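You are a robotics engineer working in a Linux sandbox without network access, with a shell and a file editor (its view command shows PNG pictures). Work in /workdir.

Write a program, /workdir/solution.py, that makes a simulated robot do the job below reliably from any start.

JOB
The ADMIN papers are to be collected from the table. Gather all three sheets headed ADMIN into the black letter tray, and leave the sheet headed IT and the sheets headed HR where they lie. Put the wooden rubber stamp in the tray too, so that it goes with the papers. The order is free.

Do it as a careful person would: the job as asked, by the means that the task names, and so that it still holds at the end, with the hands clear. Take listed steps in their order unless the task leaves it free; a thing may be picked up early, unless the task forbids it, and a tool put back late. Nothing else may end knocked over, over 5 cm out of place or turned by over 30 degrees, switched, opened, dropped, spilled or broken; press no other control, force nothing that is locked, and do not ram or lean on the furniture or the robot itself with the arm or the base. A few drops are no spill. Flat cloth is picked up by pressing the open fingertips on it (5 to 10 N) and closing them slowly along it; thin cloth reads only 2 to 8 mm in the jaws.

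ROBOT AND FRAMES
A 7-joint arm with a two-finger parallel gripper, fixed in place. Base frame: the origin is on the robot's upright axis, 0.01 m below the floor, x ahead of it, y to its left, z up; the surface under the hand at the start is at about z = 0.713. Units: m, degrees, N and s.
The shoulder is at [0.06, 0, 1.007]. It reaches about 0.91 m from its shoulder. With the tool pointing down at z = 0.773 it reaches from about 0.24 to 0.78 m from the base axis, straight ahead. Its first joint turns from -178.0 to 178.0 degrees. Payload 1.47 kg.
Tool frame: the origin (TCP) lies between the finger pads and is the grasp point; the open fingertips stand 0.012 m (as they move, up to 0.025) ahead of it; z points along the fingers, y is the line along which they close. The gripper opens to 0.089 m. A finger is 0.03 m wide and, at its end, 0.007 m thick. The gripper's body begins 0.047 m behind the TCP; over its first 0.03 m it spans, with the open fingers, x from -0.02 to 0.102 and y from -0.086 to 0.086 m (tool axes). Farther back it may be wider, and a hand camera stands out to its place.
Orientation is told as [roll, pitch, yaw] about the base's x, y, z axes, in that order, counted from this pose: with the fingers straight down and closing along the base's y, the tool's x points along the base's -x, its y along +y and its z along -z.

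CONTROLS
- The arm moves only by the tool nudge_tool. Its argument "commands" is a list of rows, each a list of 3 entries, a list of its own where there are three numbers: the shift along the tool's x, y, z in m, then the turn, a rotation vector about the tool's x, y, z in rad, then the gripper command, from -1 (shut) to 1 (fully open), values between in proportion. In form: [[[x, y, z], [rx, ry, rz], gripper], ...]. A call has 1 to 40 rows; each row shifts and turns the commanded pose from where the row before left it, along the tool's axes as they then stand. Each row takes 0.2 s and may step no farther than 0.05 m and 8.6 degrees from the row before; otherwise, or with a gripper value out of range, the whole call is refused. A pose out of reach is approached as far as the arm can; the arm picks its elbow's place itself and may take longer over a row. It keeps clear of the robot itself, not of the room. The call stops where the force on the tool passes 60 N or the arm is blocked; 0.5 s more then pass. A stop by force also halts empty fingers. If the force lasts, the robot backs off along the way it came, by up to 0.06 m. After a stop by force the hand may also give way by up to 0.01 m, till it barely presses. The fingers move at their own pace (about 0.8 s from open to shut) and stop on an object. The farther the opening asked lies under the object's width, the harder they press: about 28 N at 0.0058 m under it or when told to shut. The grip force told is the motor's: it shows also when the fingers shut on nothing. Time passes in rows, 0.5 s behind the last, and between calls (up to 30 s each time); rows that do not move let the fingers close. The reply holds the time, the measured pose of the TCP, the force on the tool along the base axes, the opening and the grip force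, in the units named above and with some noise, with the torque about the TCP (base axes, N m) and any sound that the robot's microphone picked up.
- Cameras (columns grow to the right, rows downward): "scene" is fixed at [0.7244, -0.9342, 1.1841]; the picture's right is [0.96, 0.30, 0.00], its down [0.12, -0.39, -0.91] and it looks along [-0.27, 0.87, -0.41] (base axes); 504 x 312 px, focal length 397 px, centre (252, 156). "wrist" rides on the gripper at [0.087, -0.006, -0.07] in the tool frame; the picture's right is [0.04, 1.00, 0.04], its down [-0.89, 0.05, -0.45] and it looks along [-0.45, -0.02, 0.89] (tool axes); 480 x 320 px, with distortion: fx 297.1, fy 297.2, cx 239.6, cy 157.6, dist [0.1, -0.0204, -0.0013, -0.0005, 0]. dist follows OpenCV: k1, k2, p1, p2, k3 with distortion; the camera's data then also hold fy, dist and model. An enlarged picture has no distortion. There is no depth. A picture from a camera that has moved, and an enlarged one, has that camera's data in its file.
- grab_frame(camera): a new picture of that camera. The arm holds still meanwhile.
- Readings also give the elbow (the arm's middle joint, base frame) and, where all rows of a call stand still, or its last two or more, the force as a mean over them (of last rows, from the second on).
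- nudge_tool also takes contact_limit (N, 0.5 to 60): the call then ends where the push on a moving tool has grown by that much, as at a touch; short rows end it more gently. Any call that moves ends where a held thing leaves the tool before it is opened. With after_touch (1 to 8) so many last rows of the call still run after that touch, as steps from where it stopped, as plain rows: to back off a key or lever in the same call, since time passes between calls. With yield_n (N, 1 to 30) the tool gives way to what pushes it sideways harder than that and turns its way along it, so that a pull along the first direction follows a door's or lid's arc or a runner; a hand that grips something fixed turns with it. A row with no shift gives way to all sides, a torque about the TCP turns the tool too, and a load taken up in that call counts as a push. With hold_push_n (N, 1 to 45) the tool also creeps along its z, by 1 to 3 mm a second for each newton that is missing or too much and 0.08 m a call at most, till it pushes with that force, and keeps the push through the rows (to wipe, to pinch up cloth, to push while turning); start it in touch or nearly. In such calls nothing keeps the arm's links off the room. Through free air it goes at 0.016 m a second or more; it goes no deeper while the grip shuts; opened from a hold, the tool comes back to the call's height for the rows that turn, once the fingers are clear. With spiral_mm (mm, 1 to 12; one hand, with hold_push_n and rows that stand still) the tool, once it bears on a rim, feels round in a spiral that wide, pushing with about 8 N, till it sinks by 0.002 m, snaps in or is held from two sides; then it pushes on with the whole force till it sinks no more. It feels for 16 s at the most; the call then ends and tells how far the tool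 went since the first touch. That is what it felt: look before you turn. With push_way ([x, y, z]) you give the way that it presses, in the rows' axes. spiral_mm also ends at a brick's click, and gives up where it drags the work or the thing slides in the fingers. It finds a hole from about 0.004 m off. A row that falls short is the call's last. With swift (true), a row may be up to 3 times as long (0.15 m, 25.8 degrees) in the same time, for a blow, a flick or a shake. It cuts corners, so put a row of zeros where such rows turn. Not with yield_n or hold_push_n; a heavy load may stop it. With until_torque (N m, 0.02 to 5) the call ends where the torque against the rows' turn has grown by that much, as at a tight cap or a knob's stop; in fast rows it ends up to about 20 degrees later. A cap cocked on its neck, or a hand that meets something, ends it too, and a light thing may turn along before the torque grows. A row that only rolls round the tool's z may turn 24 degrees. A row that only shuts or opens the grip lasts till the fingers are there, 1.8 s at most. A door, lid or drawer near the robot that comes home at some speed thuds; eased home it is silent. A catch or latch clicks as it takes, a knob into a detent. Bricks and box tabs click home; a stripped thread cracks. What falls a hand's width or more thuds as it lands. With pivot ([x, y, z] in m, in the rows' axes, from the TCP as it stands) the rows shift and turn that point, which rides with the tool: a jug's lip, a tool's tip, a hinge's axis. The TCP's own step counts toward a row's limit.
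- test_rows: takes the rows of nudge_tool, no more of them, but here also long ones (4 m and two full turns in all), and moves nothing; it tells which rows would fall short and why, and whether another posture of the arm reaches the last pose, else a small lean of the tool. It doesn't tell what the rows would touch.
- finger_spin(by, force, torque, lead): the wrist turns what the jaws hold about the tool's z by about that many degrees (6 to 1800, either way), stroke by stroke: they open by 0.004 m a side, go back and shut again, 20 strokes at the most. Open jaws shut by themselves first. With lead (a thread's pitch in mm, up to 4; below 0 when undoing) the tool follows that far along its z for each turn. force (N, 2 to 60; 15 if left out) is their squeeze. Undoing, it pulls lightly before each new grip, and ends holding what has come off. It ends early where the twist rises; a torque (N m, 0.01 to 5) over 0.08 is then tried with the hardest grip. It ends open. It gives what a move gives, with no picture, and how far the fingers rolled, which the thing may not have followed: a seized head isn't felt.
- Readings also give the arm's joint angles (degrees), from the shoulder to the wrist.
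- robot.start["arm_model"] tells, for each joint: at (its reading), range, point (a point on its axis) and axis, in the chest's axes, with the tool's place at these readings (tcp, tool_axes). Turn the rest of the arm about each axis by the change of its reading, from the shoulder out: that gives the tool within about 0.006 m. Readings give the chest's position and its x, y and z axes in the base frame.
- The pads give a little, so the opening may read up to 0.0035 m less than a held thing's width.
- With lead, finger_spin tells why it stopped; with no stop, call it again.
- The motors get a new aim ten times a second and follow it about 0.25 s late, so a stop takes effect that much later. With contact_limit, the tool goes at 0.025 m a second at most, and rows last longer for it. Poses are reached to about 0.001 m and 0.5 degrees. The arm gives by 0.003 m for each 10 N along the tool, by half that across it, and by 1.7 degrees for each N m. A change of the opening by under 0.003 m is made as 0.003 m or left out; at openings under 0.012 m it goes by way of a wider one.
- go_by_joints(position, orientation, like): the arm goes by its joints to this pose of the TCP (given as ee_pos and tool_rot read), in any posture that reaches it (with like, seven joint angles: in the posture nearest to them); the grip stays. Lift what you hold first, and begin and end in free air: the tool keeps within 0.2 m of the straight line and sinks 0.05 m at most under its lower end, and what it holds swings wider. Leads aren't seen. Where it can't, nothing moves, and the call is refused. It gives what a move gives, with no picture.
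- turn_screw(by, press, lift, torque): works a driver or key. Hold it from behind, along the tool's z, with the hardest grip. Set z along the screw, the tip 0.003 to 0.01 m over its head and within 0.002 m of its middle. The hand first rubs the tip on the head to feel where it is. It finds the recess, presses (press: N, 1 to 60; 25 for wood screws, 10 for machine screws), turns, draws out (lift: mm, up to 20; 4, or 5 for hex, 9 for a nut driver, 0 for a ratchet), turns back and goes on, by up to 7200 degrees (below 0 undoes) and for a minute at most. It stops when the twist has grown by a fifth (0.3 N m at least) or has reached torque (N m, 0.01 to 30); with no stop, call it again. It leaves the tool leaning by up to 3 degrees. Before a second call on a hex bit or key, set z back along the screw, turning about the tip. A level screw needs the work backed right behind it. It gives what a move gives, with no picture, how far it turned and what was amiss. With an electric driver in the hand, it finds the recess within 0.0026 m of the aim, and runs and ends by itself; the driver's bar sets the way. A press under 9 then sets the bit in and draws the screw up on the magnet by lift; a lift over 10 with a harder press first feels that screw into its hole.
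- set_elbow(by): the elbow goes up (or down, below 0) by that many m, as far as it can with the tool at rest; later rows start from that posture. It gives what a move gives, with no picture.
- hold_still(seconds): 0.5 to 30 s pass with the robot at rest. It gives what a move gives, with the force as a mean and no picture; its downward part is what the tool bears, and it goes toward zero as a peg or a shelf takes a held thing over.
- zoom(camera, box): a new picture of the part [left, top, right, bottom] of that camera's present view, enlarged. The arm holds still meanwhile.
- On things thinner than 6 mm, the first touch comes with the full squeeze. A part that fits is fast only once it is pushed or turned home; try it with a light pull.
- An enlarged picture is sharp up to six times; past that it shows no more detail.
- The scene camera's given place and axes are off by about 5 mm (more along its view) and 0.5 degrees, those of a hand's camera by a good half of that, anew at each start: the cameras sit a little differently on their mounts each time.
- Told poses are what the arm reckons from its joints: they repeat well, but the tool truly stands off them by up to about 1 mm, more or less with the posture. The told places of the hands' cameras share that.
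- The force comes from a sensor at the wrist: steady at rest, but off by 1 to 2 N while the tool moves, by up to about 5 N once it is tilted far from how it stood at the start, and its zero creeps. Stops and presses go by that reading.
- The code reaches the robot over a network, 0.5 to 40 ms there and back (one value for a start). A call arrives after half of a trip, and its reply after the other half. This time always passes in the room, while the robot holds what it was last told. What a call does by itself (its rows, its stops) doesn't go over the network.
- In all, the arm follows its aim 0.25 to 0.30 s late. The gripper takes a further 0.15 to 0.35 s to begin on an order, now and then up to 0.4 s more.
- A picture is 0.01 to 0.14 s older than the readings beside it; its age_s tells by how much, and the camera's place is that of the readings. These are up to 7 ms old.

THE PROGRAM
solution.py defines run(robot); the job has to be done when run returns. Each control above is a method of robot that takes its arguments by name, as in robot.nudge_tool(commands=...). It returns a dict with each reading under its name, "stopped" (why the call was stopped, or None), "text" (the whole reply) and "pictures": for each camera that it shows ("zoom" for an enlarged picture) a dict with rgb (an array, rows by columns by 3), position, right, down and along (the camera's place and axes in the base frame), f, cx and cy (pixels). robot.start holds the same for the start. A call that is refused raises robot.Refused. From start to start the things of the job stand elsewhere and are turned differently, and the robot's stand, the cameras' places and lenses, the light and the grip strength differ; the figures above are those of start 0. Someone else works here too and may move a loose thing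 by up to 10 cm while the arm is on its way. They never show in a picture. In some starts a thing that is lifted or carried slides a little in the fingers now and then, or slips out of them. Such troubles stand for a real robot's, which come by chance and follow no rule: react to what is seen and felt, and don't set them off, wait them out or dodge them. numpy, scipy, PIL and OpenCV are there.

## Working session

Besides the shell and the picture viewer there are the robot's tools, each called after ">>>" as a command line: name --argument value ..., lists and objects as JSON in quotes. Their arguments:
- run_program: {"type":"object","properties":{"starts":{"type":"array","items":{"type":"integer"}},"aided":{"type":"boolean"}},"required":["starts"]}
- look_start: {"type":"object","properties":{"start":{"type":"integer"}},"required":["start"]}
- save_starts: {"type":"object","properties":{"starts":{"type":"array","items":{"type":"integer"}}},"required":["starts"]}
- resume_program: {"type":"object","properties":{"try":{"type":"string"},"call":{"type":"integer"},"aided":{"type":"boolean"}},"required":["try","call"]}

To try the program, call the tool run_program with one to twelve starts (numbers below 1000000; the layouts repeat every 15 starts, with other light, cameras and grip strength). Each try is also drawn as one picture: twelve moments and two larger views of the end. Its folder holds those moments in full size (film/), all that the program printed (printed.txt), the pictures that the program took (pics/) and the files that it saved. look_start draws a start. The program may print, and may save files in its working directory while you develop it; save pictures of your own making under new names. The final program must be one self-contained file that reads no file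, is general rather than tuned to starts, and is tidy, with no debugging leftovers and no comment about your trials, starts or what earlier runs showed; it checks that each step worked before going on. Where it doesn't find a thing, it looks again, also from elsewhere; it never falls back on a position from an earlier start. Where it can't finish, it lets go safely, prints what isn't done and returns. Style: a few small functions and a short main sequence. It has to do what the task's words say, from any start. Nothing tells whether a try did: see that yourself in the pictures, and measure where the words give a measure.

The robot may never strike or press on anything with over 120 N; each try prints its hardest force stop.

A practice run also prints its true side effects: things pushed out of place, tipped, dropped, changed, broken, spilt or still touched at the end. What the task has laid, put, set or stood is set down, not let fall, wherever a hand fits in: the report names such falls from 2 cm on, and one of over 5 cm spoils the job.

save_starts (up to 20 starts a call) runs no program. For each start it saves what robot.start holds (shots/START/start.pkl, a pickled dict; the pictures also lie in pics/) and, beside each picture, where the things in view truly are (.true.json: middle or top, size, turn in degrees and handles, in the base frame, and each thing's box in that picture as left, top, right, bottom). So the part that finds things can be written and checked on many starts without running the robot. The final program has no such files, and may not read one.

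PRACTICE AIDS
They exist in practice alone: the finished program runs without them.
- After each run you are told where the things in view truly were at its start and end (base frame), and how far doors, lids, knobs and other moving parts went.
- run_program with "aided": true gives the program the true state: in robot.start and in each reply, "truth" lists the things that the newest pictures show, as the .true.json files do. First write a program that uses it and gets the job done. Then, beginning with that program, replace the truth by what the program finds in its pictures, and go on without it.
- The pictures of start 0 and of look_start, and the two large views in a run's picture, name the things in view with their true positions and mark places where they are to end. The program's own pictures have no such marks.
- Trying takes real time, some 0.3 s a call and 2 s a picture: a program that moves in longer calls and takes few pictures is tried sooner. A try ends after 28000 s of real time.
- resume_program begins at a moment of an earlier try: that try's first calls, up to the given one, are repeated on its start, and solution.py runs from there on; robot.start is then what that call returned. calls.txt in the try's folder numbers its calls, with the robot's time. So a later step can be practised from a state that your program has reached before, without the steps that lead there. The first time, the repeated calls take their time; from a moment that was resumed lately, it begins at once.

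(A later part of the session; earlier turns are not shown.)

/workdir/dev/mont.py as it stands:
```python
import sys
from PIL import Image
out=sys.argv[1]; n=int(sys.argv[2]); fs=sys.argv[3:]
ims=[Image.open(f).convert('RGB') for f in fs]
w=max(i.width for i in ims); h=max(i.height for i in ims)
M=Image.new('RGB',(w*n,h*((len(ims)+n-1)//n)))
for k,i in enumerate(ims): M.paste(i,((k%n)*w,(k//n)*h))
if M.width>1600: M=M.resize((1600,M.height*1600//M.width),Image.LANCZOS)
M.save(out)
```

>>> run_program --starts '[10008,10009,10010,10011,10012,10013,10014,10015,10016,10017,10018,10019]'

```text
start 10008: the program ran to its end; ended at 280 s after 146 calls; force stops 0; side effects: none; picture: runs/049_start10008/film.png
truly, at the start (base frame, m): document middle [0.436, 0.039, 0.704], its own corners [[0.409, -0.127, 0.704], [0.584, -0.042, 0.704], [0.463, 0.206, 0.706], [0.288, 0.121, 0.704]], 100% lying open; tray top [0.674, -0.284, 0.707], turned -175.0 degrees; document middle [0.519, 0.064, 0.705], its own corners [[0.492, -0.103, 0.705], [0.667, -0.016, 0.704], [0.545, 0.231, 0.704], [0.37, 0.145, 0.705]], 100% lying open; document middle [0.6, 0.09, 0.704], its own corners [[0.562, -0.075, 0.703], [0.742, -0.001, 0.709], [0.638, 0.254, 0.706], [0.457, 0.18, 0.704]], 100% lying open; rubber stamp middle [0.417, -0.34, 0.74], turned -128.0 degrees; water bottle middle [0.332, -0.504, 0.805], turned -108.0 degrees; letter tray middle [0.674, -0.284, 0.736], turned -175.0 degrees
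truly, at the end (base frame, m): document middle [0.672, -0.294, 0.71], its own corners [[0.582, -0.431, 0.708], [0.777, -0.418, 0.711], [0.761, -0.158, 0.712], [0.566, -0.17, 0.709]], 98% lying open; tray top [0.674, -0.284, 0.707], turned -175.0 degrees; document middle [0.674, -0.293, 0.709], its own corners [[0.598, -0.439, 0.708], [0.791, -0.408, 0.708], [0.751, -0.147, 0.708], [0.558, -0.177, 0.708]], 100% lying open; document middle [0.675, -0.294, 0.711], its own corners [[0.585, -0.43, 0.708], [0.779, -0.417, 0.714], [0.765, -0.159, 0.713], [0.571, -0.17, 0.709]], 100% lying open; rubber stamp middle [0.67, -0.222, 0.744], turned -104.0 degrees
truly, parts that move: black clip jaw turns from 0 (shut) to 30 (open) degrees: -0 at the start, -0 to -0 on the way, -0 at the end; punch lever turns from 0 (shut) to 30 (open) degrees: -0 at the start, -0 to -0 on the way, -0 at the end; silver clip jaw turns from 0 (shut) to 30 (open) degrees: -0 at the start, -0 to -0 on the way, -0 at the end; ink pad lid turns from 0 (shut) to 180 (open) degrees: -0 at the start, -0 to -0 on the way, -0 at the end

start 10009: the program ran to its end; ended at 256 s after 130 calls; force stops 0; side effects: none; picture: runs/049_start10009/film.png
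truly, at the start (base frame, m): document middle [0.479, 0.008, 0.779], its own corners [[0.45, -0.181, 0.778], [0.647, -0.082, 0.779], [0.507, 0.196, 0.781], [0.31, 0.098, 0.779]], 100% lying open; tray top [0.721, -0.322, 0.782], turned -85.0 degrees; document middle [0.572, 0.037, 0.779], its own corners [[0.544, -0.152, 0.78], [0.741, -0.052, 0.779], [0.6, 0.226, 0.779], [0.403, 0.126, 0.779]], 100% lying open; document middle [0.663, 0.067, 0.779], its own corners [[0.623, -0.12, 0.778], [0.825, -0.033, 0.784], [0.704, 0.253, 0.781], [0.501, 0.167, 0.779]], 100% lying open; rubber stamp middle [0.471, -0.414, 0.819], turned 141.0 degrees
truly, at the end (base frame, m): document middle [0.732, -0.321, 0.788], its own corners [[0.572, -0.226, 0.785], [0.594, -0.445, 0.788], [0.894, -0.412, 0.803], [0.867, -0.196, 0.784]], 98% lying open; tray top [0.721, -0.322, 0.782], turned -85.0 degrees; document middle [0.733, -0.321, 0.785], its own corners [[0.571, -0.229, 0.784], [0.595, -0.448, 0.783], [0.9, -0.407, 0.783], [0.863, -0.19, 0.783]], 100% lying open; document middle [0.736, -0.321, 0.791], its own corners [[0.58, -0.22, 0.785], [0.597, -0.44, 0.792], [0.893, -0.419, 0.806], [0.876, -0.202, 0.784]], 99% lying open; rubber stamp middle [0.661, -0.326, 0.825], turned 153.0 degrees
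truly, parts that move: black clip jaw turns from 0 (shut) to 30 (open) degrees: -0 at the start, -0 to -0 on the way, -0 at the end; silver clip jaw turns from 0 (shut) to 30 (open) degrees: -0 at the start, -0 to -0 on the way, -0 at the end; ink pad lid turns from 0 (shut) to 180 (open) degrees: -0 at the start, -0 to -0 on the way, -0 at the end

start 10010: the program ran to its end; ended at 265 s after 130 calls; force stops 0; side effects: none; picture: runs/049_start10010/film.png
truly, at the start (base frame, m): document middle [0.476, 0.012, 0.71], its own corners [[0.439, -0.154, 0.71], [0.621, -0.079, 0.71], [0.514, 0.179, 0.712], [0.332, 0.104, 0.711]], 100% lying open; tray top [0.608, -0.42, 0.714], turned 85.0 degrees; document middle [0.561, 0.033, 0.711], its own corners [[0.524, -0.134, 0.711], [0.706, -0.058, 0.71], [0.598, 0.2, 0.711], [0.416, 0.123, 0.711]], 100% lying open; document middle [0.645, 0.053, 0.71], its own corners [[0.596, -0.111, 0.71], [0.783, -0.047, 0.715], [0.693, 0.217, 0.713], [0.506, 0.154, 0.71]], 100% lying open; rubber stamp middle [0.388, -0.236, 0.746], turned 115.0 degrees
truly, at the end (base frame, m): document middle [0.605, -0.418, 0.719], its own corners [[0.485, -0.305, 0.715], [0.463, -0.501, 0.718], [0.729, -0.528, 0.727], [0.745, -0.333, 0.715]], 99% lying open; tray top [0.608, -0.42, 0.714], turned 85.0 degrees; document middle [0.602, -0.422, 0.716], its own corners [[0.479, -0.31, 0.715], [0.458, -0.506, 0.714], [0.728, -0.533, 0.714], [0.743, -0.336, 0.714]], 100% lying open; document middle [0.604, -0.419, 0.721], its own corners [[0.486, -0.304, 0.715], [0.463, -0.5, 0.72], [0.722, -0.533, 0.729], [0.745, -0.338, 0.715]], 98% lying open; rubber stamp middle [0.546, -0.415, 0.752], turned 108.0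 degrees
truly, parts that move: punch lever turns from 0 (shut) to 30 (open) degrees: -0 at the start, -0 to -0 on the way, -0 at the end; clear key slides from 0 (shut) to 2 (open) mm: -0 at the start, -0 to -0 on the way, -0 at the end; one key slides from 0 (shut) to 2 (open) mm: -0 at the start, -0 to -0 on the way, -0 at the end; zero key slides from 0 (shut) to 2 (open) mm: -0 at the start, -0 to -0 on the way, -0 at the end; silver clip jaw turns from 0 (shut) to 30 (open) degrees: -0 at the start, -0 to -0 on the way, -0 at the end; four key slides from 0 (shut) to 2 (open) mm: -0 at the start, -0 to -0 on the way, -0 at the end; two key slides from 0 (shut) to 2 (open) mm: -0 at the start, -0 to -0 on the way, -0 at the end; equals key slides from 0 (shut) to 2 (open) mm: -0 at the start, -0 to -0 on the way, -0 at the end

start 10011: the program ran to its end; ended at 262 s after 131 calls; force stops 0; side effects: none; picture: runs/049_start10011/film.png
truly, at the start (base frame, m): document middle [0.505, 0.129, 0.772], its own corners [[0.47, -0.056, 0.771], [0.667, 0.035, 0.772], [0.539, 0.314, 0.774], [0.342, 0.223, 0.772]], 100% lying open; tray top [0.711, -0.268, 0.775], turned -5.0 degrees; document middle [0.597, 0.155, 0.772], its own corners [[0.564, -0.03, 0.773], [0.76, 0.062, 0.772], [0.631, 0.34, 0.772], [0.434, 0.248, 0.772]], 100% lying open; document middle [0.688, 0.181, 0.772], its own corners [[0.642, -0.001, 0.771], [0.844, 0.077, 0.777], [0.734, 0.364, 0.774], [0.531, 0.286, 0.771]], 100% lying open; rubber stamp middle [0.328, -0.255, 0.811], turned -6.0 degrees; lid middle [0.338, -0.415, 0.993], turned -26.0 degrees
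truly, at the end (base frame, m): document middle [0.717, -0.264, 0.778], its own corners [[0.593, -0.4, 0.776], [0.809, -0.422, 0.78], [0.84, -0.129, 0.782], [0.625, -0.106, 0.777]], 100% lying open; tray top [0.711, -0.268, 0.775], turned -5.0 degrees; document middle [0.721, -0.264, 0.777], its own corners [[0.601, -0.403, 0.775], [0.817, -0.42, 0.775], [0.842, -0.126, 0.775], [0.626, -0.107, 0.775]], 100% lying open; document middle [0.707, -0.265, 0.779], its own corners [[0.58, -0.398, 0.776], [0.795, -0.425, 0.782], [0.835, -0.132, 0.781], [0.619, -0.104, 0.778]], 100% lying open; rubber stamp middle [0.718, -0.208, 0.817], turned 20.0 degrees
truly, parts that move: punch lever turns from 0 (shut) to 30 (open) degrees: -0 at the start, -0 to -0 on the way, -0 at the end; black clip jaw turns from 0 (shut) to 30 (open) degrees: -0 at the start, -0 to -0 on the way, -0 at the end; silver clip jaw turns from 0 (shut) to 30 (open) degrees: -0 at the start, -0 to -0 on the way, -0 at the end

start 10012: the program ran to its end; ended at 261 s after 130 calls; force stops 0; side effects: none; picture: runs/049_start10012/film.png
truly, at the start (base frame, m): document middle [0.492, 0.099, 0.772], its own corners [[0.461, -0.086, 0.772], [0.656, 0.008, 0.772], [0.522, 0.284, 0.774], [0.328, 0.19, 0.772]], 100% lying open; tray top [0.741, -0.372, 0.775], turned 104.0 degrees; document middle [0.583, 0.126, 0.773], its own corners [[0.553, -0.058, 0.773], [0.748, 0.037, 0.772], [0.613, 0.311, 0.772], [0.419, 0.216, 0.772]], 100% lying open; document middle [0.673, 0.154, 0.772], its own corners [[0.631, -0.028, 0.772], [0.831, 0.053, 0.777], [0.716, 0.337, 0.774], [0.516, 0.255, 0.772]], 100% lying open; rubber stamp middle [0.4, -0.2, 0.812], turned 149.0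 degrees; pen pot middle [0.345, -0.456, 0.819], turned -134.0 degrees
truly, at the end (base frame, m): document middle [0.738, -0.374, 0.78], its own corners [[0.566, -0.311, 0.777], [0.629, -0.518, 0.78], [0.907, -0.441, 0.788], [0.853, -0.233, 0.777]], 100% lying open; tray top [0.741, -0.372, 0.775], turned 104.0 degrees; document middle [0.737, -0.375, 0.778], its own corners [[0.566, -0.305, 0.776], [0.62, -0.515, 0.776], [0.907, -0.444, 0.783], [0.853, -0.234, 0.776]], 100% lying open; document middle [0.739, -0.375, 0.782], its own corners [[0.57, -0.305, 0.777], [0.626, -0.514, 0.783], [0.905, -0.447, 0.789], [0.857, -0.237, 0.777]], 100% lying open; rubber stamp middle [0.684, -0.396, 0.818], turned 145.0 degrees
truly, parts that move: clear key slides from 0 (shut) to 2 (open) mm: -0 at the start, -0 to -0 on the way, -0 at the end; one key slides from 0 (shut) to 2 (open) mm: -0 at the start, -0 to -0 on the way, -0 at the end; four key slides from 0 (shut) to 2 (open) mm: -0 at the start, -0 to -0 on the way, -0 at the end; zero key slides from 0 (shut) to 2 (open) mm: -0 at the start, -0 to -0 on the way, -0 at the end; punch lever turns from 0 (shut) to 30 (open) degrees: -0 at the start, -0 to -0 on the way, -0 at the end; seven key slides from 0 (shut) to 2 (open) mm: -0 at the start, -0 to -0 on the way, -0 at the end; two key slides from 0 (shut) to 2 (open) mm: -0 at the start, -0 to -0 on the way, -0 at the end; five key slides from 0 (shut) to 2 (open) mm: -0 at the start, -0 to -0 on the way, -0 at the end

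start 10013: the program ran to its end; ended at 260 s after 132 calls; force stops 0; side effects: none; picture: runs/049_start10013/film.png
truly, at the start (base frame, m): document middle [0.463, 0.016, 0.73], its own corners [[0.433, -0.158, 0.73], [0.617, -0.07, 0.731], [0.492, 0.19, 0.732], [0.308, 0.102, 0.731]], 100% lying open; tray top [0.692, -0.299, 0.734], turned -173.0 degrees; document middle [0.549, 0.042, 0.731], its own corners [[0.52, -0.133, 0.732], [0.703, -0.044, 0.731], [0.578, 0.216, 0.731], [0.395, 0.127, 0.731]], 100% lying open; document middle [0.634, 0.067, 0.73], its own corners [[0.593, -0.104, 0.73], [0.782, -0.028, 0.736], [0.674, 0.239, 0.733], [0.485, 0.163, 0.73]], 100% lying open; rubber stamp middle [0.408, -0.289, 0.768], turned -131.0 degrees
truly, at the end (base frame, m): document middle [0.693, -0.301, 0.737], its own corners [[0.6, -0.444, 0.734], [0.803, -0.43, 0.738], [0.783, -0.156, 0.739], [0.58, -0.174, 0.736]], 96% lying open; tray top [0.692, -0.299, 0.734], turned -173.0 degrees; document middle [0.691, -0.297, 0.735], its own corners [[0.601, -0.444, 0.734], [0.804, -0.426, 0.734], [0.779, -0.15, 0.734], [0.576, -0.17, 0.734]], 100% lying open; document middle [0.692, -0.301, 0.738], its own corners [[0.598, -0.443, 0.735], [0.801, -0.431, 0.741], [0.782, -0.156, 0.74], [0.58, -0.174, 0.736]], 99% lying open; rubber stamp middle [0.685, -0.238, 0.773], turned -112.0 degrees
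truly, parts that move: black clip jaw turns from 0 (shut) to 30 (open) degrees: -0 at the start, -0 to -0 on the way, -0 at the end; silver clip jaw turns from 0 (shut) to 30 (open) degrees: -0 at the start, -0 to -0 on the way, -0 at the end; punch lever turns from 0 (shut) to 30 (open) degrees: -0 at the start, -0 to -0 on the way, -0 at the end; seven key slides from 0 (shut) to 2 (open) mm: -0 at the start, -0 to -0 on the way, -0 at the end

start 10014: the program ran to its end; ended at 249 s after 131 calls; force stops 0; side effects: none; picture: runs/049_start10014/film.png
truly, at the start (base frame, m): document middle [0.334, 0.375, 0.774], its own corners [[0.427, 0.213, 0.774], [0.518, 0.409, 0.775], [0.241, 0.537, 0.777], [0.151, 0.341, 0.775]], 100% lying open; tray top [0.681, 0.111, 0.778], turned 53.0 degrees; document middle [0.387, 0.454, 0.775], its own corners [[0.481, 0.293, 0.776], [0.571, 0.489, 0.775], [0.294, 0.616, 0.775], [0.204, 0.42, 0.775]], 100% lying open; document middle [0.439, 0.532, 0.774], its own corners [[0.522, 0.365, 0.774], [0.624, 0.554, 0.78], [0.356, 0.7, 0.777], [0.254, 0.51, 0.774]], 100% lying open; rubber stamp middle [0.507, -0.104, 0.814], turned 139.0 degrees; letter tray middle [0.681, 0.111, 0.807], turned 53.0 degrees
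truly, at the end (base frame, m): document middle [0.678, 0.115, 0.78], its own corners [[0.723, -0.061, 0.779], [0.859, 0.106, 0.782], [0.63, 0.291, 0.783], [0.497, 0.122, 0.78]], 100% lying open; tray top [0.681, 0.111, 0.778], turned 53.0 degrees; document middle [0.677, 0.114, 0.779], its own corners [[0.725, -0.061, 0.778], [0.86, 0.107, 0.778], [0.628, 0.29, 0.778], [0.496, 0.12, 0.778]], 100% lying open; document middle [0.678, 0.115, 0.781], its own corners [[0.722, -0.061, 0.779], [0.859, 0.105, 0.785], [0.631, 0.291, 0.784], [0.497, 0.122, 0.78]], 100% lying open; rubber stamp middle [0.633, 0.148, 0.819], turned 167.0 degrees
truly, parts that move: punch lever turns from 0 (shut) to 30 (open) degrees: -0 at the start, -0 to -0 on the way, -0 at the end; black clip jaw turns from 0 (shut) to 30 (open) degrees: -0 at the start, -0 to -0 on the way, -0 at the end; silver clip jaw turns from 0 (shut) to 30 (open) degrees: -0 at the start, -0 to -0 on the way, -0 at the end

start 10015: the program ran to its end; ended at 242 s after 130 calls; force stops 0; side effects: none; picture: runs/049_start10015/film.png
truly, at the start (base frame, m): document middle [0.367, -0.297, 0.813], its own corners [[0.208, -0.411, 0.813], [0.422, -0.485, 0.813], [0.526, -0.183, 0.815], [0.312, -0.109, 0.813]], 100% lying open; tray top [0.205, -0.737, 0.817], turned 131.0 degrees; document middle [0.456, -0.344, 0.814], its own corners [[0.297, -0.459, 0.814], [0.511, -0.531, 0.813], [0.614, -0.229, 0.813], [0.4, -0.156, 0.813]], 100% lying open; document middle [0.542, -0.389, 0.813], its own corners [[0.377, -0.493, 0.813], [0.585, -0.58, 0.819], [0.708, -0.286, 0.816], [0.5, -0.198, 0.813]], 100% lying open; rubber stamp middle [0.08, -0.508, 0.854], turned 69.0 degrees
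truly, at the end (base frame, m): document middle [0.201, -0.744, 0.82], its own corners [[0.011, -0.766, 0.817], [0.165, -0.931, 0.821], [0.39, -0.723, 0.823], [0.238, -0.557, 0.819]], 100% lying open; tray top [0.205, -0.737, 0.817], turned 131.0 degrees; document middle [0.206, -0.745, 0.818], its own corners [[0.019, -0.787, 0.817], [0.19, -0.935, 0.817], [0.393, -0.702, 0.817], [0.222, -0.554, 0.817]], 100% lying open; document middle [0.205, -0.748, 0.821], its own corners [[0.015, -0.765, 0.818], [0.165, -0.933, 0.825], [0.394, -0.73, 0.823], [0.243, -0.562, 0.819]], 100% lying open; rubber stamp middle [0.251, -0.699, 0.86], turned 83.0 degrees
truly, parts that move: punch lever turns from 0 (shut) to 30 (open) degrees: -0 at the start, -0 to -0 on the way, -0 at the end; black clip jaw turns from 0 (shut) to 30 (open) degrees: -0 at the start, -0 to -0 on the way, -0 at the end; clear key slides from 0 (shut) to 2 (open) mm: -0 at the start, -0 to -0 on the way, -0 at the end; one key slides from 0 (shut) to 2 (open) mm: -0 at the start, -0 to -0 on the way, -0 at the end; four key slides from 0 (shut) to 2 (open) mm: -0 at the start, -0 to -0 on the way, -0 at the end; zero key slides from 0 (shut) to 2 (open) mm: -0 at the start, -0 to -0 on the way, -0 at the end; two key slides from 0 (shut) to 2 (open) mm: -0 at the start, -0 to -0 on the way, -0 at the end; seven key slides from 0 (shut) to 2 (open) mm: -0 at the start, -0 to -0 on the way, -0 at the end

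start 10016: the program ran to its end; ended at 247 s after 130 calls; force stops 0; side effects: none; picture: runs/049_start10016/film.png
truly, at the start (base frame, m): document middle [0.509, -0.014, 0.687], its own corners [[0.45, -0.172, 0.687], [0.639, -0.122, 0.687], [0.567, 0.144, 0.689], [0.379, 0.093, 0.688]], 100% lying open; tray top [0.529, -0.362, 0.69], turned 150.0 degrees; document middle [0.594, -0.005, 0.688], its own corners [[0.537, -0.164, 0.688], [0.725, -0.112, 0.687], [0.652, 0.153, 0.687], [0.464, 0.102, 0.688]], 100% lying open; document middle [0.679, 0.004, 0.687], its own corners [[0.61, -0.15, 0.687], [0.801, -0.111, 0.692], [0.747, 0.158, 0.69], [0.556, 0.12, 0.687]], 100% lying open; rubber stamp middle [0.326, -0.372, 0.723], turned -68.0 degrees; letter tray middle [0.529, -0.362, 0.715], turned 150.0 degrees
truly, at the end (base frame, m): document middle [0.53, -0.367, 0.693], its own corners [[0.379, -0.429, 0.691], [0.546, -0.53, 0.694], [0.679, -0.298, 0.696], [0.508, -0.206, 0.692]], 100% lying open; tray top [0.529, -0.362, 0.69], turned 150.0 degrees; document middle [0.525, -0.365, 0.692], its own corners [[0.377, -0.435, 0.69], [0.549, -0.527, 0.69], [0.673, -0.295, 0.69], [0.501, -0.204, 0.69]], 100% lying open; document middle [0.528, -0.369, 0.696], its own corners [[0.377, -0.429, 0.691], [0.544, -0.529, 0.697], [0.678, -0.31, 0.696], [0.511, -0.21, 0.692]], 99% lying open; rubber stamp middle [0.559, -0.311, 0.727], turned -44.0 degrees
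truly, parts that move: punch lever turns from 0 (shut) to 30 (open) degrees: -0 at the start, -0 to -0 on the way, -0 at the end; silver clip jaw turns from 0 (shut) to 30 (open) degrees: -0 at the start, -0 to -0 on the way, -0 at the end; black clip jaw turns from 0 (shut) to 30 (open) degrees: -0 at the start, -0 to -0 on the way, -0 at the end

start 10017: the program ran to its end; ended at 251 s after 130 calls; force stops 0; side effects: none; picture: runs/049_start10017/film.png
truly, at the start (base frame, m): document middle [0.482, 0.072, 0.717], its own corners [[0.452, -0.1, 0.716], [0.635, -0.014, 0.717], [0.513, 0.244, 0.719], [0.33, 0.158, 0.717]], 100% lying open; tray top [0.657, -0.34, 0.72], turned -77.0 degrees; document middle [0.568, 0.097, 0.717], its own corners [[0.539, -0.076, 0.718], [0.721, 0.011, 0.717], [0.598, 0.269, 0.717], [0.415, 0.182, 0.717]], 100% lying open; document middle [0.652, 0.122, 0.717], its own corners [[0.611, -0.048, 0.716], [0.798, 0.026, 0.722], [0.694, 0.291, 0.719], [0.506, 0.217, 0.716]], 100% lying open; rubber stamp middle [0.506, -0.131, 0.754], turned 175.0 degrees; lid middle [0.359, -0.629, 0.912], turned -28.0 degrees; water bottle middle [0.359, -0.629, 0.816], turned -28.0 degrees; letter tray middle [0.657, -0.34, 0.749], turned -77.0 degrees
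truly, at the end (base frame, m): document middle [0.666, -0.337, 0.725], its own corners [[0.51, -0.27, 0.721], [0.558, -0.466, 0.725], [0.821, -0.404, 0.73], [0.776, -0.208, 0.722]], 100% lying open; tray top [0.657, -0.34, 0.72], turned -77.0 degrees; document middle [0.667, -0.332, 0.723], its own corners [[0.511, -0.264, 0.721], [0.557, -0.461, 0.72], [0.823, -0.401, 0.723], [0.778, -0.204, 0.72]], 100% lying open; document middle [0.667, -0.335, 0.727], its own corners [[0.513, -0.266, 0.722], [0.559, -0.462, 0.727], [0.822, -0.404, 0.73], [0.776, -0.208, 0.722]], 99% lying open; rubber stamp middle [0.599, -0.353, 0.759], turned 158.0 degrees
truly, parts that move: punch lever turns from 0 (shut) to 30 (open) degrees: -0 at the start, -0 to -0 on the way, -0 at the end; clear key slides from 0 (shut) to 2 (open) mm: -0 at the start, -0 to -0 on the way, -0 at the end; one key slides from 0 (shut) to 2 (open) mm: -0 at the start, -0 to -0 on the way, -0 at the end; four key slides from 0 (shut) to 2 (open) mm: -0 at the start, -0 to -0 on the way, -0 at the end; punch pins slides from 0 (shut) to 8 (open) mm: -0 at the start, -0 to -0 on the way, -0 at the end; zero key slides from 0 (shut) to 2 (open) mm: -0 at the start, -0 to -0 on the way, -0 at the end; silver clip jaw turns from 0 (shut) to 30 (open) degrees: -0 at the start, -0 to -0 on the way, -0 at the end; seven key slides from 0 (shut) to 2 (open) mm: -0 at the start, -0 to -0 on the way, -0 at the end

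start 10018: the program ran to its end; ended at 265 s after 130 calls; force stops 0; side effects: none; picture: runs/049_start10018/film.png
truly, at the start (base frame, m): document middle [0.428, 0.073, 0.801], its own corners [[0.388, -0.117, 0.801], [0.594, -0.028, 0.802], [0.468, 0.264, 0.804], [0.262, 0.174, 0.802]], 100% lying open; tray top [0.571, -0.339, 0.805], turned -150.0 degrees; document middle [0.525, 0.098, 0.802], its own corners [[0.485, -0.093, 0.803], [0.691, -0.003, 0.802], [0.564, 0.288, 0.802], [0.358, 0.198, 0.802]], 100% lying open; document middle [0.619, 0.123, 0.801], its own corners [[0.567, -0.065, 0.801], [0.778, 0.011, 0.807], [0.671, 0.31, 0.804], [0.46, 0.235, 0.801]], 100% lying open; rubber stamp middle [0.319, -0.501, 0.842], turned 77.0 degrees; letter tray middle [0.571, -0.339, 0.838], turned -150.0 degrees
truly, at the end (base frame, m): document middle [0.588, -0.348, 0.811], its own corners [[0.557, -0.535, 0.806], [0.753, -0.425, 0.81], [0.638, -0.174, 0.815], [0.427, -0.25, 0.808]], 98% lying open; tray top [0.571, -0.339, 0.805], turned -150.0 degrees; document middle [0.596, -0.343, 0.807], its own corners [[0.568, -0.533, 0.805], [0.767, -0.427, 0.805], [0.626, -0.155, 0.806], [0.426, -0.257, 0.805]], 100% lying open; document middle [0.582, -0.351, 0.816], its own corners [[0.561, -0.534, 0.806], [0.752, -0.415, 0.81], [0.612, -0.173, 0.814], [0.414, -0.277, 0.808]], 96% lying open; rubber stamp middle [0.539, -0.285, 0.848], turned 110.0 degrees
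truly, parts that move: punch lever turns from 0 (shut) to 30 (open) degrees: -0 at the start, -0 to -0 on the way, -0 at the end; clear key slides from 0 (shut) to 2 (open) mm: -0 at the start, -0 to -0 on the way, -0 at the end; one key slides from 0 (shut) to 2 (open) mm: -0 at the start, -0 to -0 on the way, -0 at the end; four key slides from 0 (shut) to 2 (open) mm: -0 at the start, -0 to -0 on the way, -0 at the end; seven key slides from 0 (shut) to 2 (open) mm: -0 at the start, -0 to -0 on the way, -0 at the end

start 10019: the program ran to its end; ended at 280 s after 133 calls; force stops 0; side effects: none; picture: runs/049_start10019/film.png
truly, at the start (base frame, m): document middle [0.463, 0.051, 0.722], its own corners [[0.435, -0.122, 0.722], [0.617, -0.033, 0.722], [0.49, 0.224, 0.724], [0.308, 0.134, 0.722]], 100% lying open; tray top [0.638, -0.325, 0.725], turned 172.0 degrees; document middle [0.548, 0.077, 0.723], its own corners [[0.522, -0.096, 0.723], [0.703, -0.005, 0.722], [0.575, 0.251, 0.722], [0.394, 0.16, 0.722]], 100% lying open; document middle [0.632, 0.104, 0.722], its own corners [[0.594, -0.067, 0.722], [0.78, 0.011, 0.727], [0.67, 0.275, 0.724], [0.484, 0.197, 0.722]], 100% lying open; rubber stamp middle [0.315, -0.341, 0.759], turned 49.0 degrees
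truly, at the end (base frame, m): document middle [0.636, -0.332, 0.728], its own corners [[0.513, -0.449, 0.725], [0.712, -0.484, 0.729], [0.758, -0.214, 0.73], [0.559, -0.182, 0.727]], 100% lying open; tray top [0.638, -0.325, 0.725], turned 172.0 degrees; document middle [0.642, -0.334, 0.727], its own corners [[0.522, -0.456, 0.725], [0.723, -0.484, 0.725], [0.761, -0.212, 0.725], [0.561, -0.185, 0.725]], 100% lying open; document middle [0.637, -0.332, 0.73], its own corners [[0.513, -0.447, 0.726], [0.712, -0.482, 0.732], [0.76, -0.214, 0.731], [0.56, -0.182, 0.727]], 99% lying open; rubber stamp middle [0.651, -0.265, 0.764], turned 80.0 degrees
truly, parts that move: punch lever turns from 0 (shut) to 30 (open) degrees: -0 at the start, -0 to -0 on the way, -0 at the end; black clip jaw turns from 0 (shut) to 30 (open) degrees: -0 at the start, -0 to -0 on the way, -0 at the end; four key slides from 0 (shut) to 2 (open) mm: -0 at the start, -0 to -0 on the way, -0 at the end; seven key slides from 0 (shut) to 2 (open) mm: -0 at the start, -0 to -0 on the way, -0 at the end; silver clip jaw turns from 0 (shut) to 30 (open) degrees: -0 at the start, -0 to -0 on the way, -0 at the end
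```

```bash
cd /workdir && for d in runs/049_*; do echo "$d: $(cat $d/printed.txt 2>/dev/null | tr '\n' ' ')"; done; python dev/mont.py v/a.png 4 $(for d in runs/049_*; do ls $d/film/*.png | tail -1; done); python dev/mont.py v/b.png 4 $(for d in runs/049_*; do ls $d/pics/*wrist.png | tail -1; done)
```

```text
runs/049_start10008: 
runs/049_start10009: 
runs/049_start10010: 
runs/049_start10011: 
runs/049_start10012: 
runs/049_start10013: 
runs/049_start10014: 
runs/049_start10015: 
runs/049_start10016: 
runs/049_start10017: 
runs/049_start10018: 
runs/049_start10019: 
```

View /workdir/v/a.png

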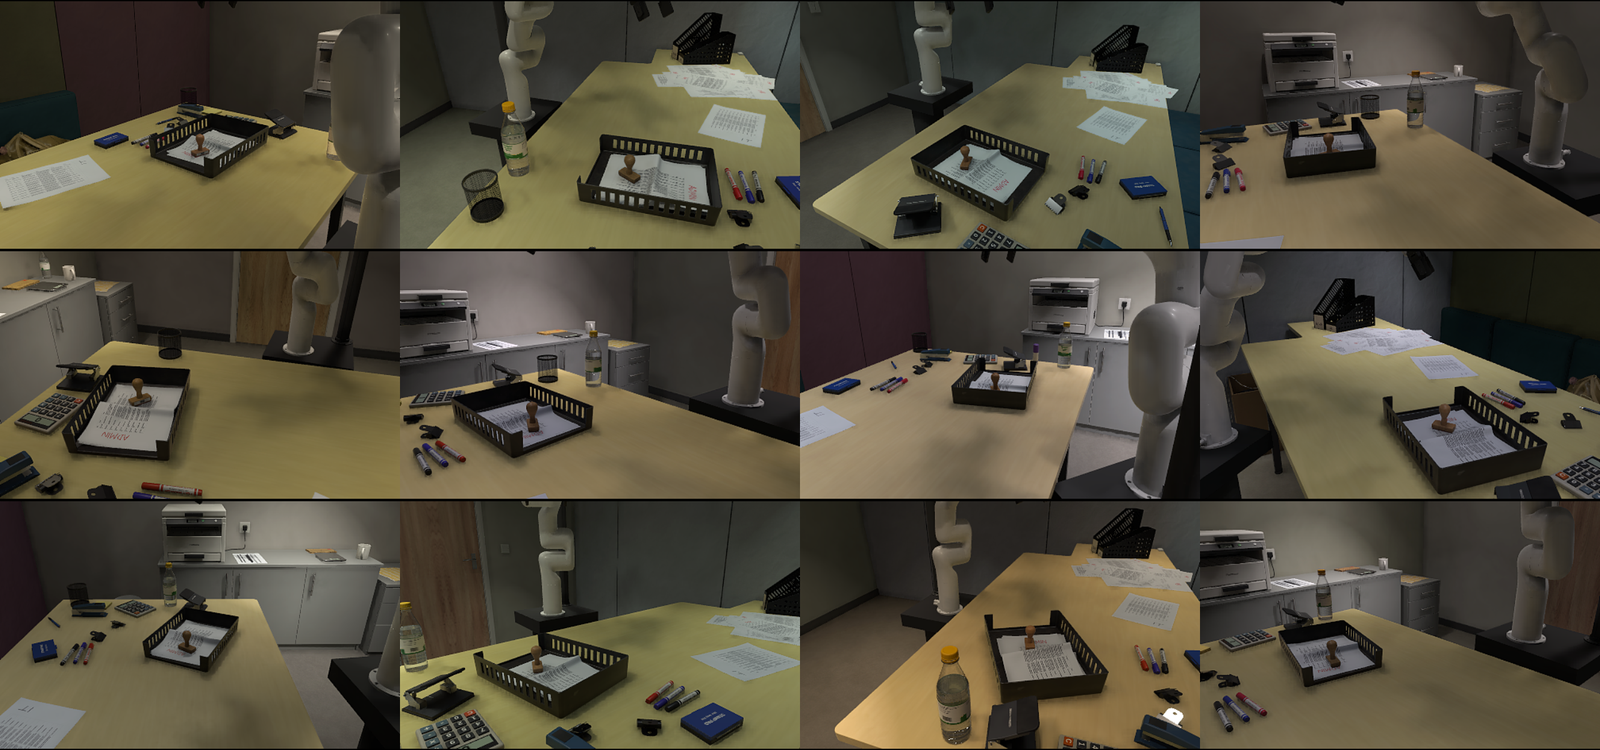

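View /workdir/v/b.png

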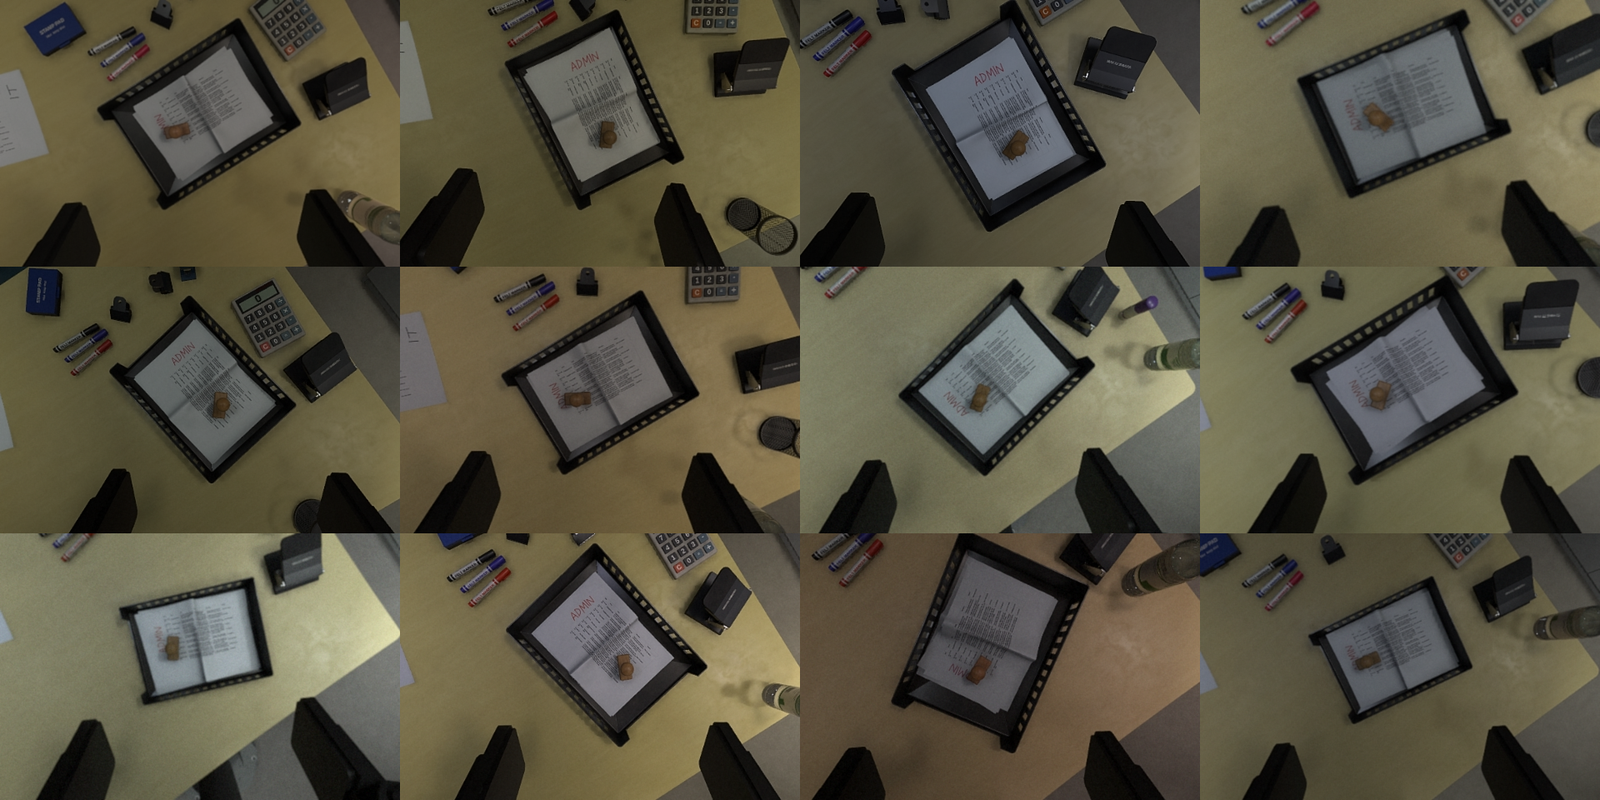

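```bash
cd /workdir && awk '{printf "%s:%s ", $1, substr($4,1,2)}' runs/049_start10008/calls.txt; echo; ls runs/049_start10008/pics/*.png | xargs -n1 basename | sed 's/.png//' | tr '\n' ' '
```

```text
1:nu 2:go 3:gr 4:go 5:gr 6:go 7:gr 8:go 9:gr 10:go 11:gr 12:go 13:gr 14:go 15:gr 16:go 17:gr 18:go 19:gr 20:gr 21:go 22:gr 23:zo 24:zo 25:zo 26:zo 27:go 28:nu 29:gr 30:nu 31:nu 32:nu 33:nu 34:nu 35:gr 36:nu 37:nu 38:nu 39:nu 40:nu 41:nu 42:nu 43:go 44:gr 45:go 46:gr 47:go 48:gr 49:gr 50:go 51:gr 52:zo 53:zo 54:go 55:gr 56:zo 57:zo 58:zo 59:go 60:nu 61:gr 62:nu 63:nu 64:nu 65:nu 66:nu 67:gr 68:nu 69:nu 70:nu 71:nu 72:nu 73:nu 74:nu 75:go 76:gr 77:go 78:gr 79:go 80:gr 81:gr 82:go 83:gr 84:zo 85:go 86:gr 87:zo 88:zo 89:go 90:nu 91:gr 92:nu 93:nu 94:nu 95:nu 96:nu 97:gr 98:nu 99:nu 100:nu 101:nu 102:nu 103:nu 104:nu 105:go 106:gr 107:go 108:gr 109:go 110:gr 111:gr 112:go 113:gr 114:go 115:nu 116:gr 117:nu 118:nu 119:nu 120:nu 121:gr 122:nu 123:nu 124:nu 125:nu 126:nu 127:go 128:gr 129:go 130:gr 131:go 132:gr 133:go 134:gr 135:go 136:gr 137:go 138:gr 139:go 140:gr 141:go 142:gr 143:go 144:gr 145:go 146:gr 
000_scene 000_wrist 003_wrist 006_wrist 008_wrist 010_wrist 013_wrist 015_wrist 018_wrist 020_wrist 023_wrist 024_scene 026_wrist 027_zoom 028_zoom 029_zoom 030_zoom 034_wrist 043_scene 055_wrist 057_wrist 060_wrist 061_scene 063_wrist 064_zoom 065_zoom 068_wrist 069_zoom 070_zoom 071_zoom 075_wrist 084_scene 095_wrist 098_wrist 100_wrist 101_scene 103_wrist 104_zoom 106_wrist 107_zoom 108_zoom 112_wrist 119_scene 130_wrist 132_wrist 134_wrist 135_scene 137_wrist 140_wrist 146_scene 154_wrist 156_wrist 158_wrist 160_wrist 162_wrist 164_wrist 166_wrist 169_wrist 171_wrist 173_wrist 
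```

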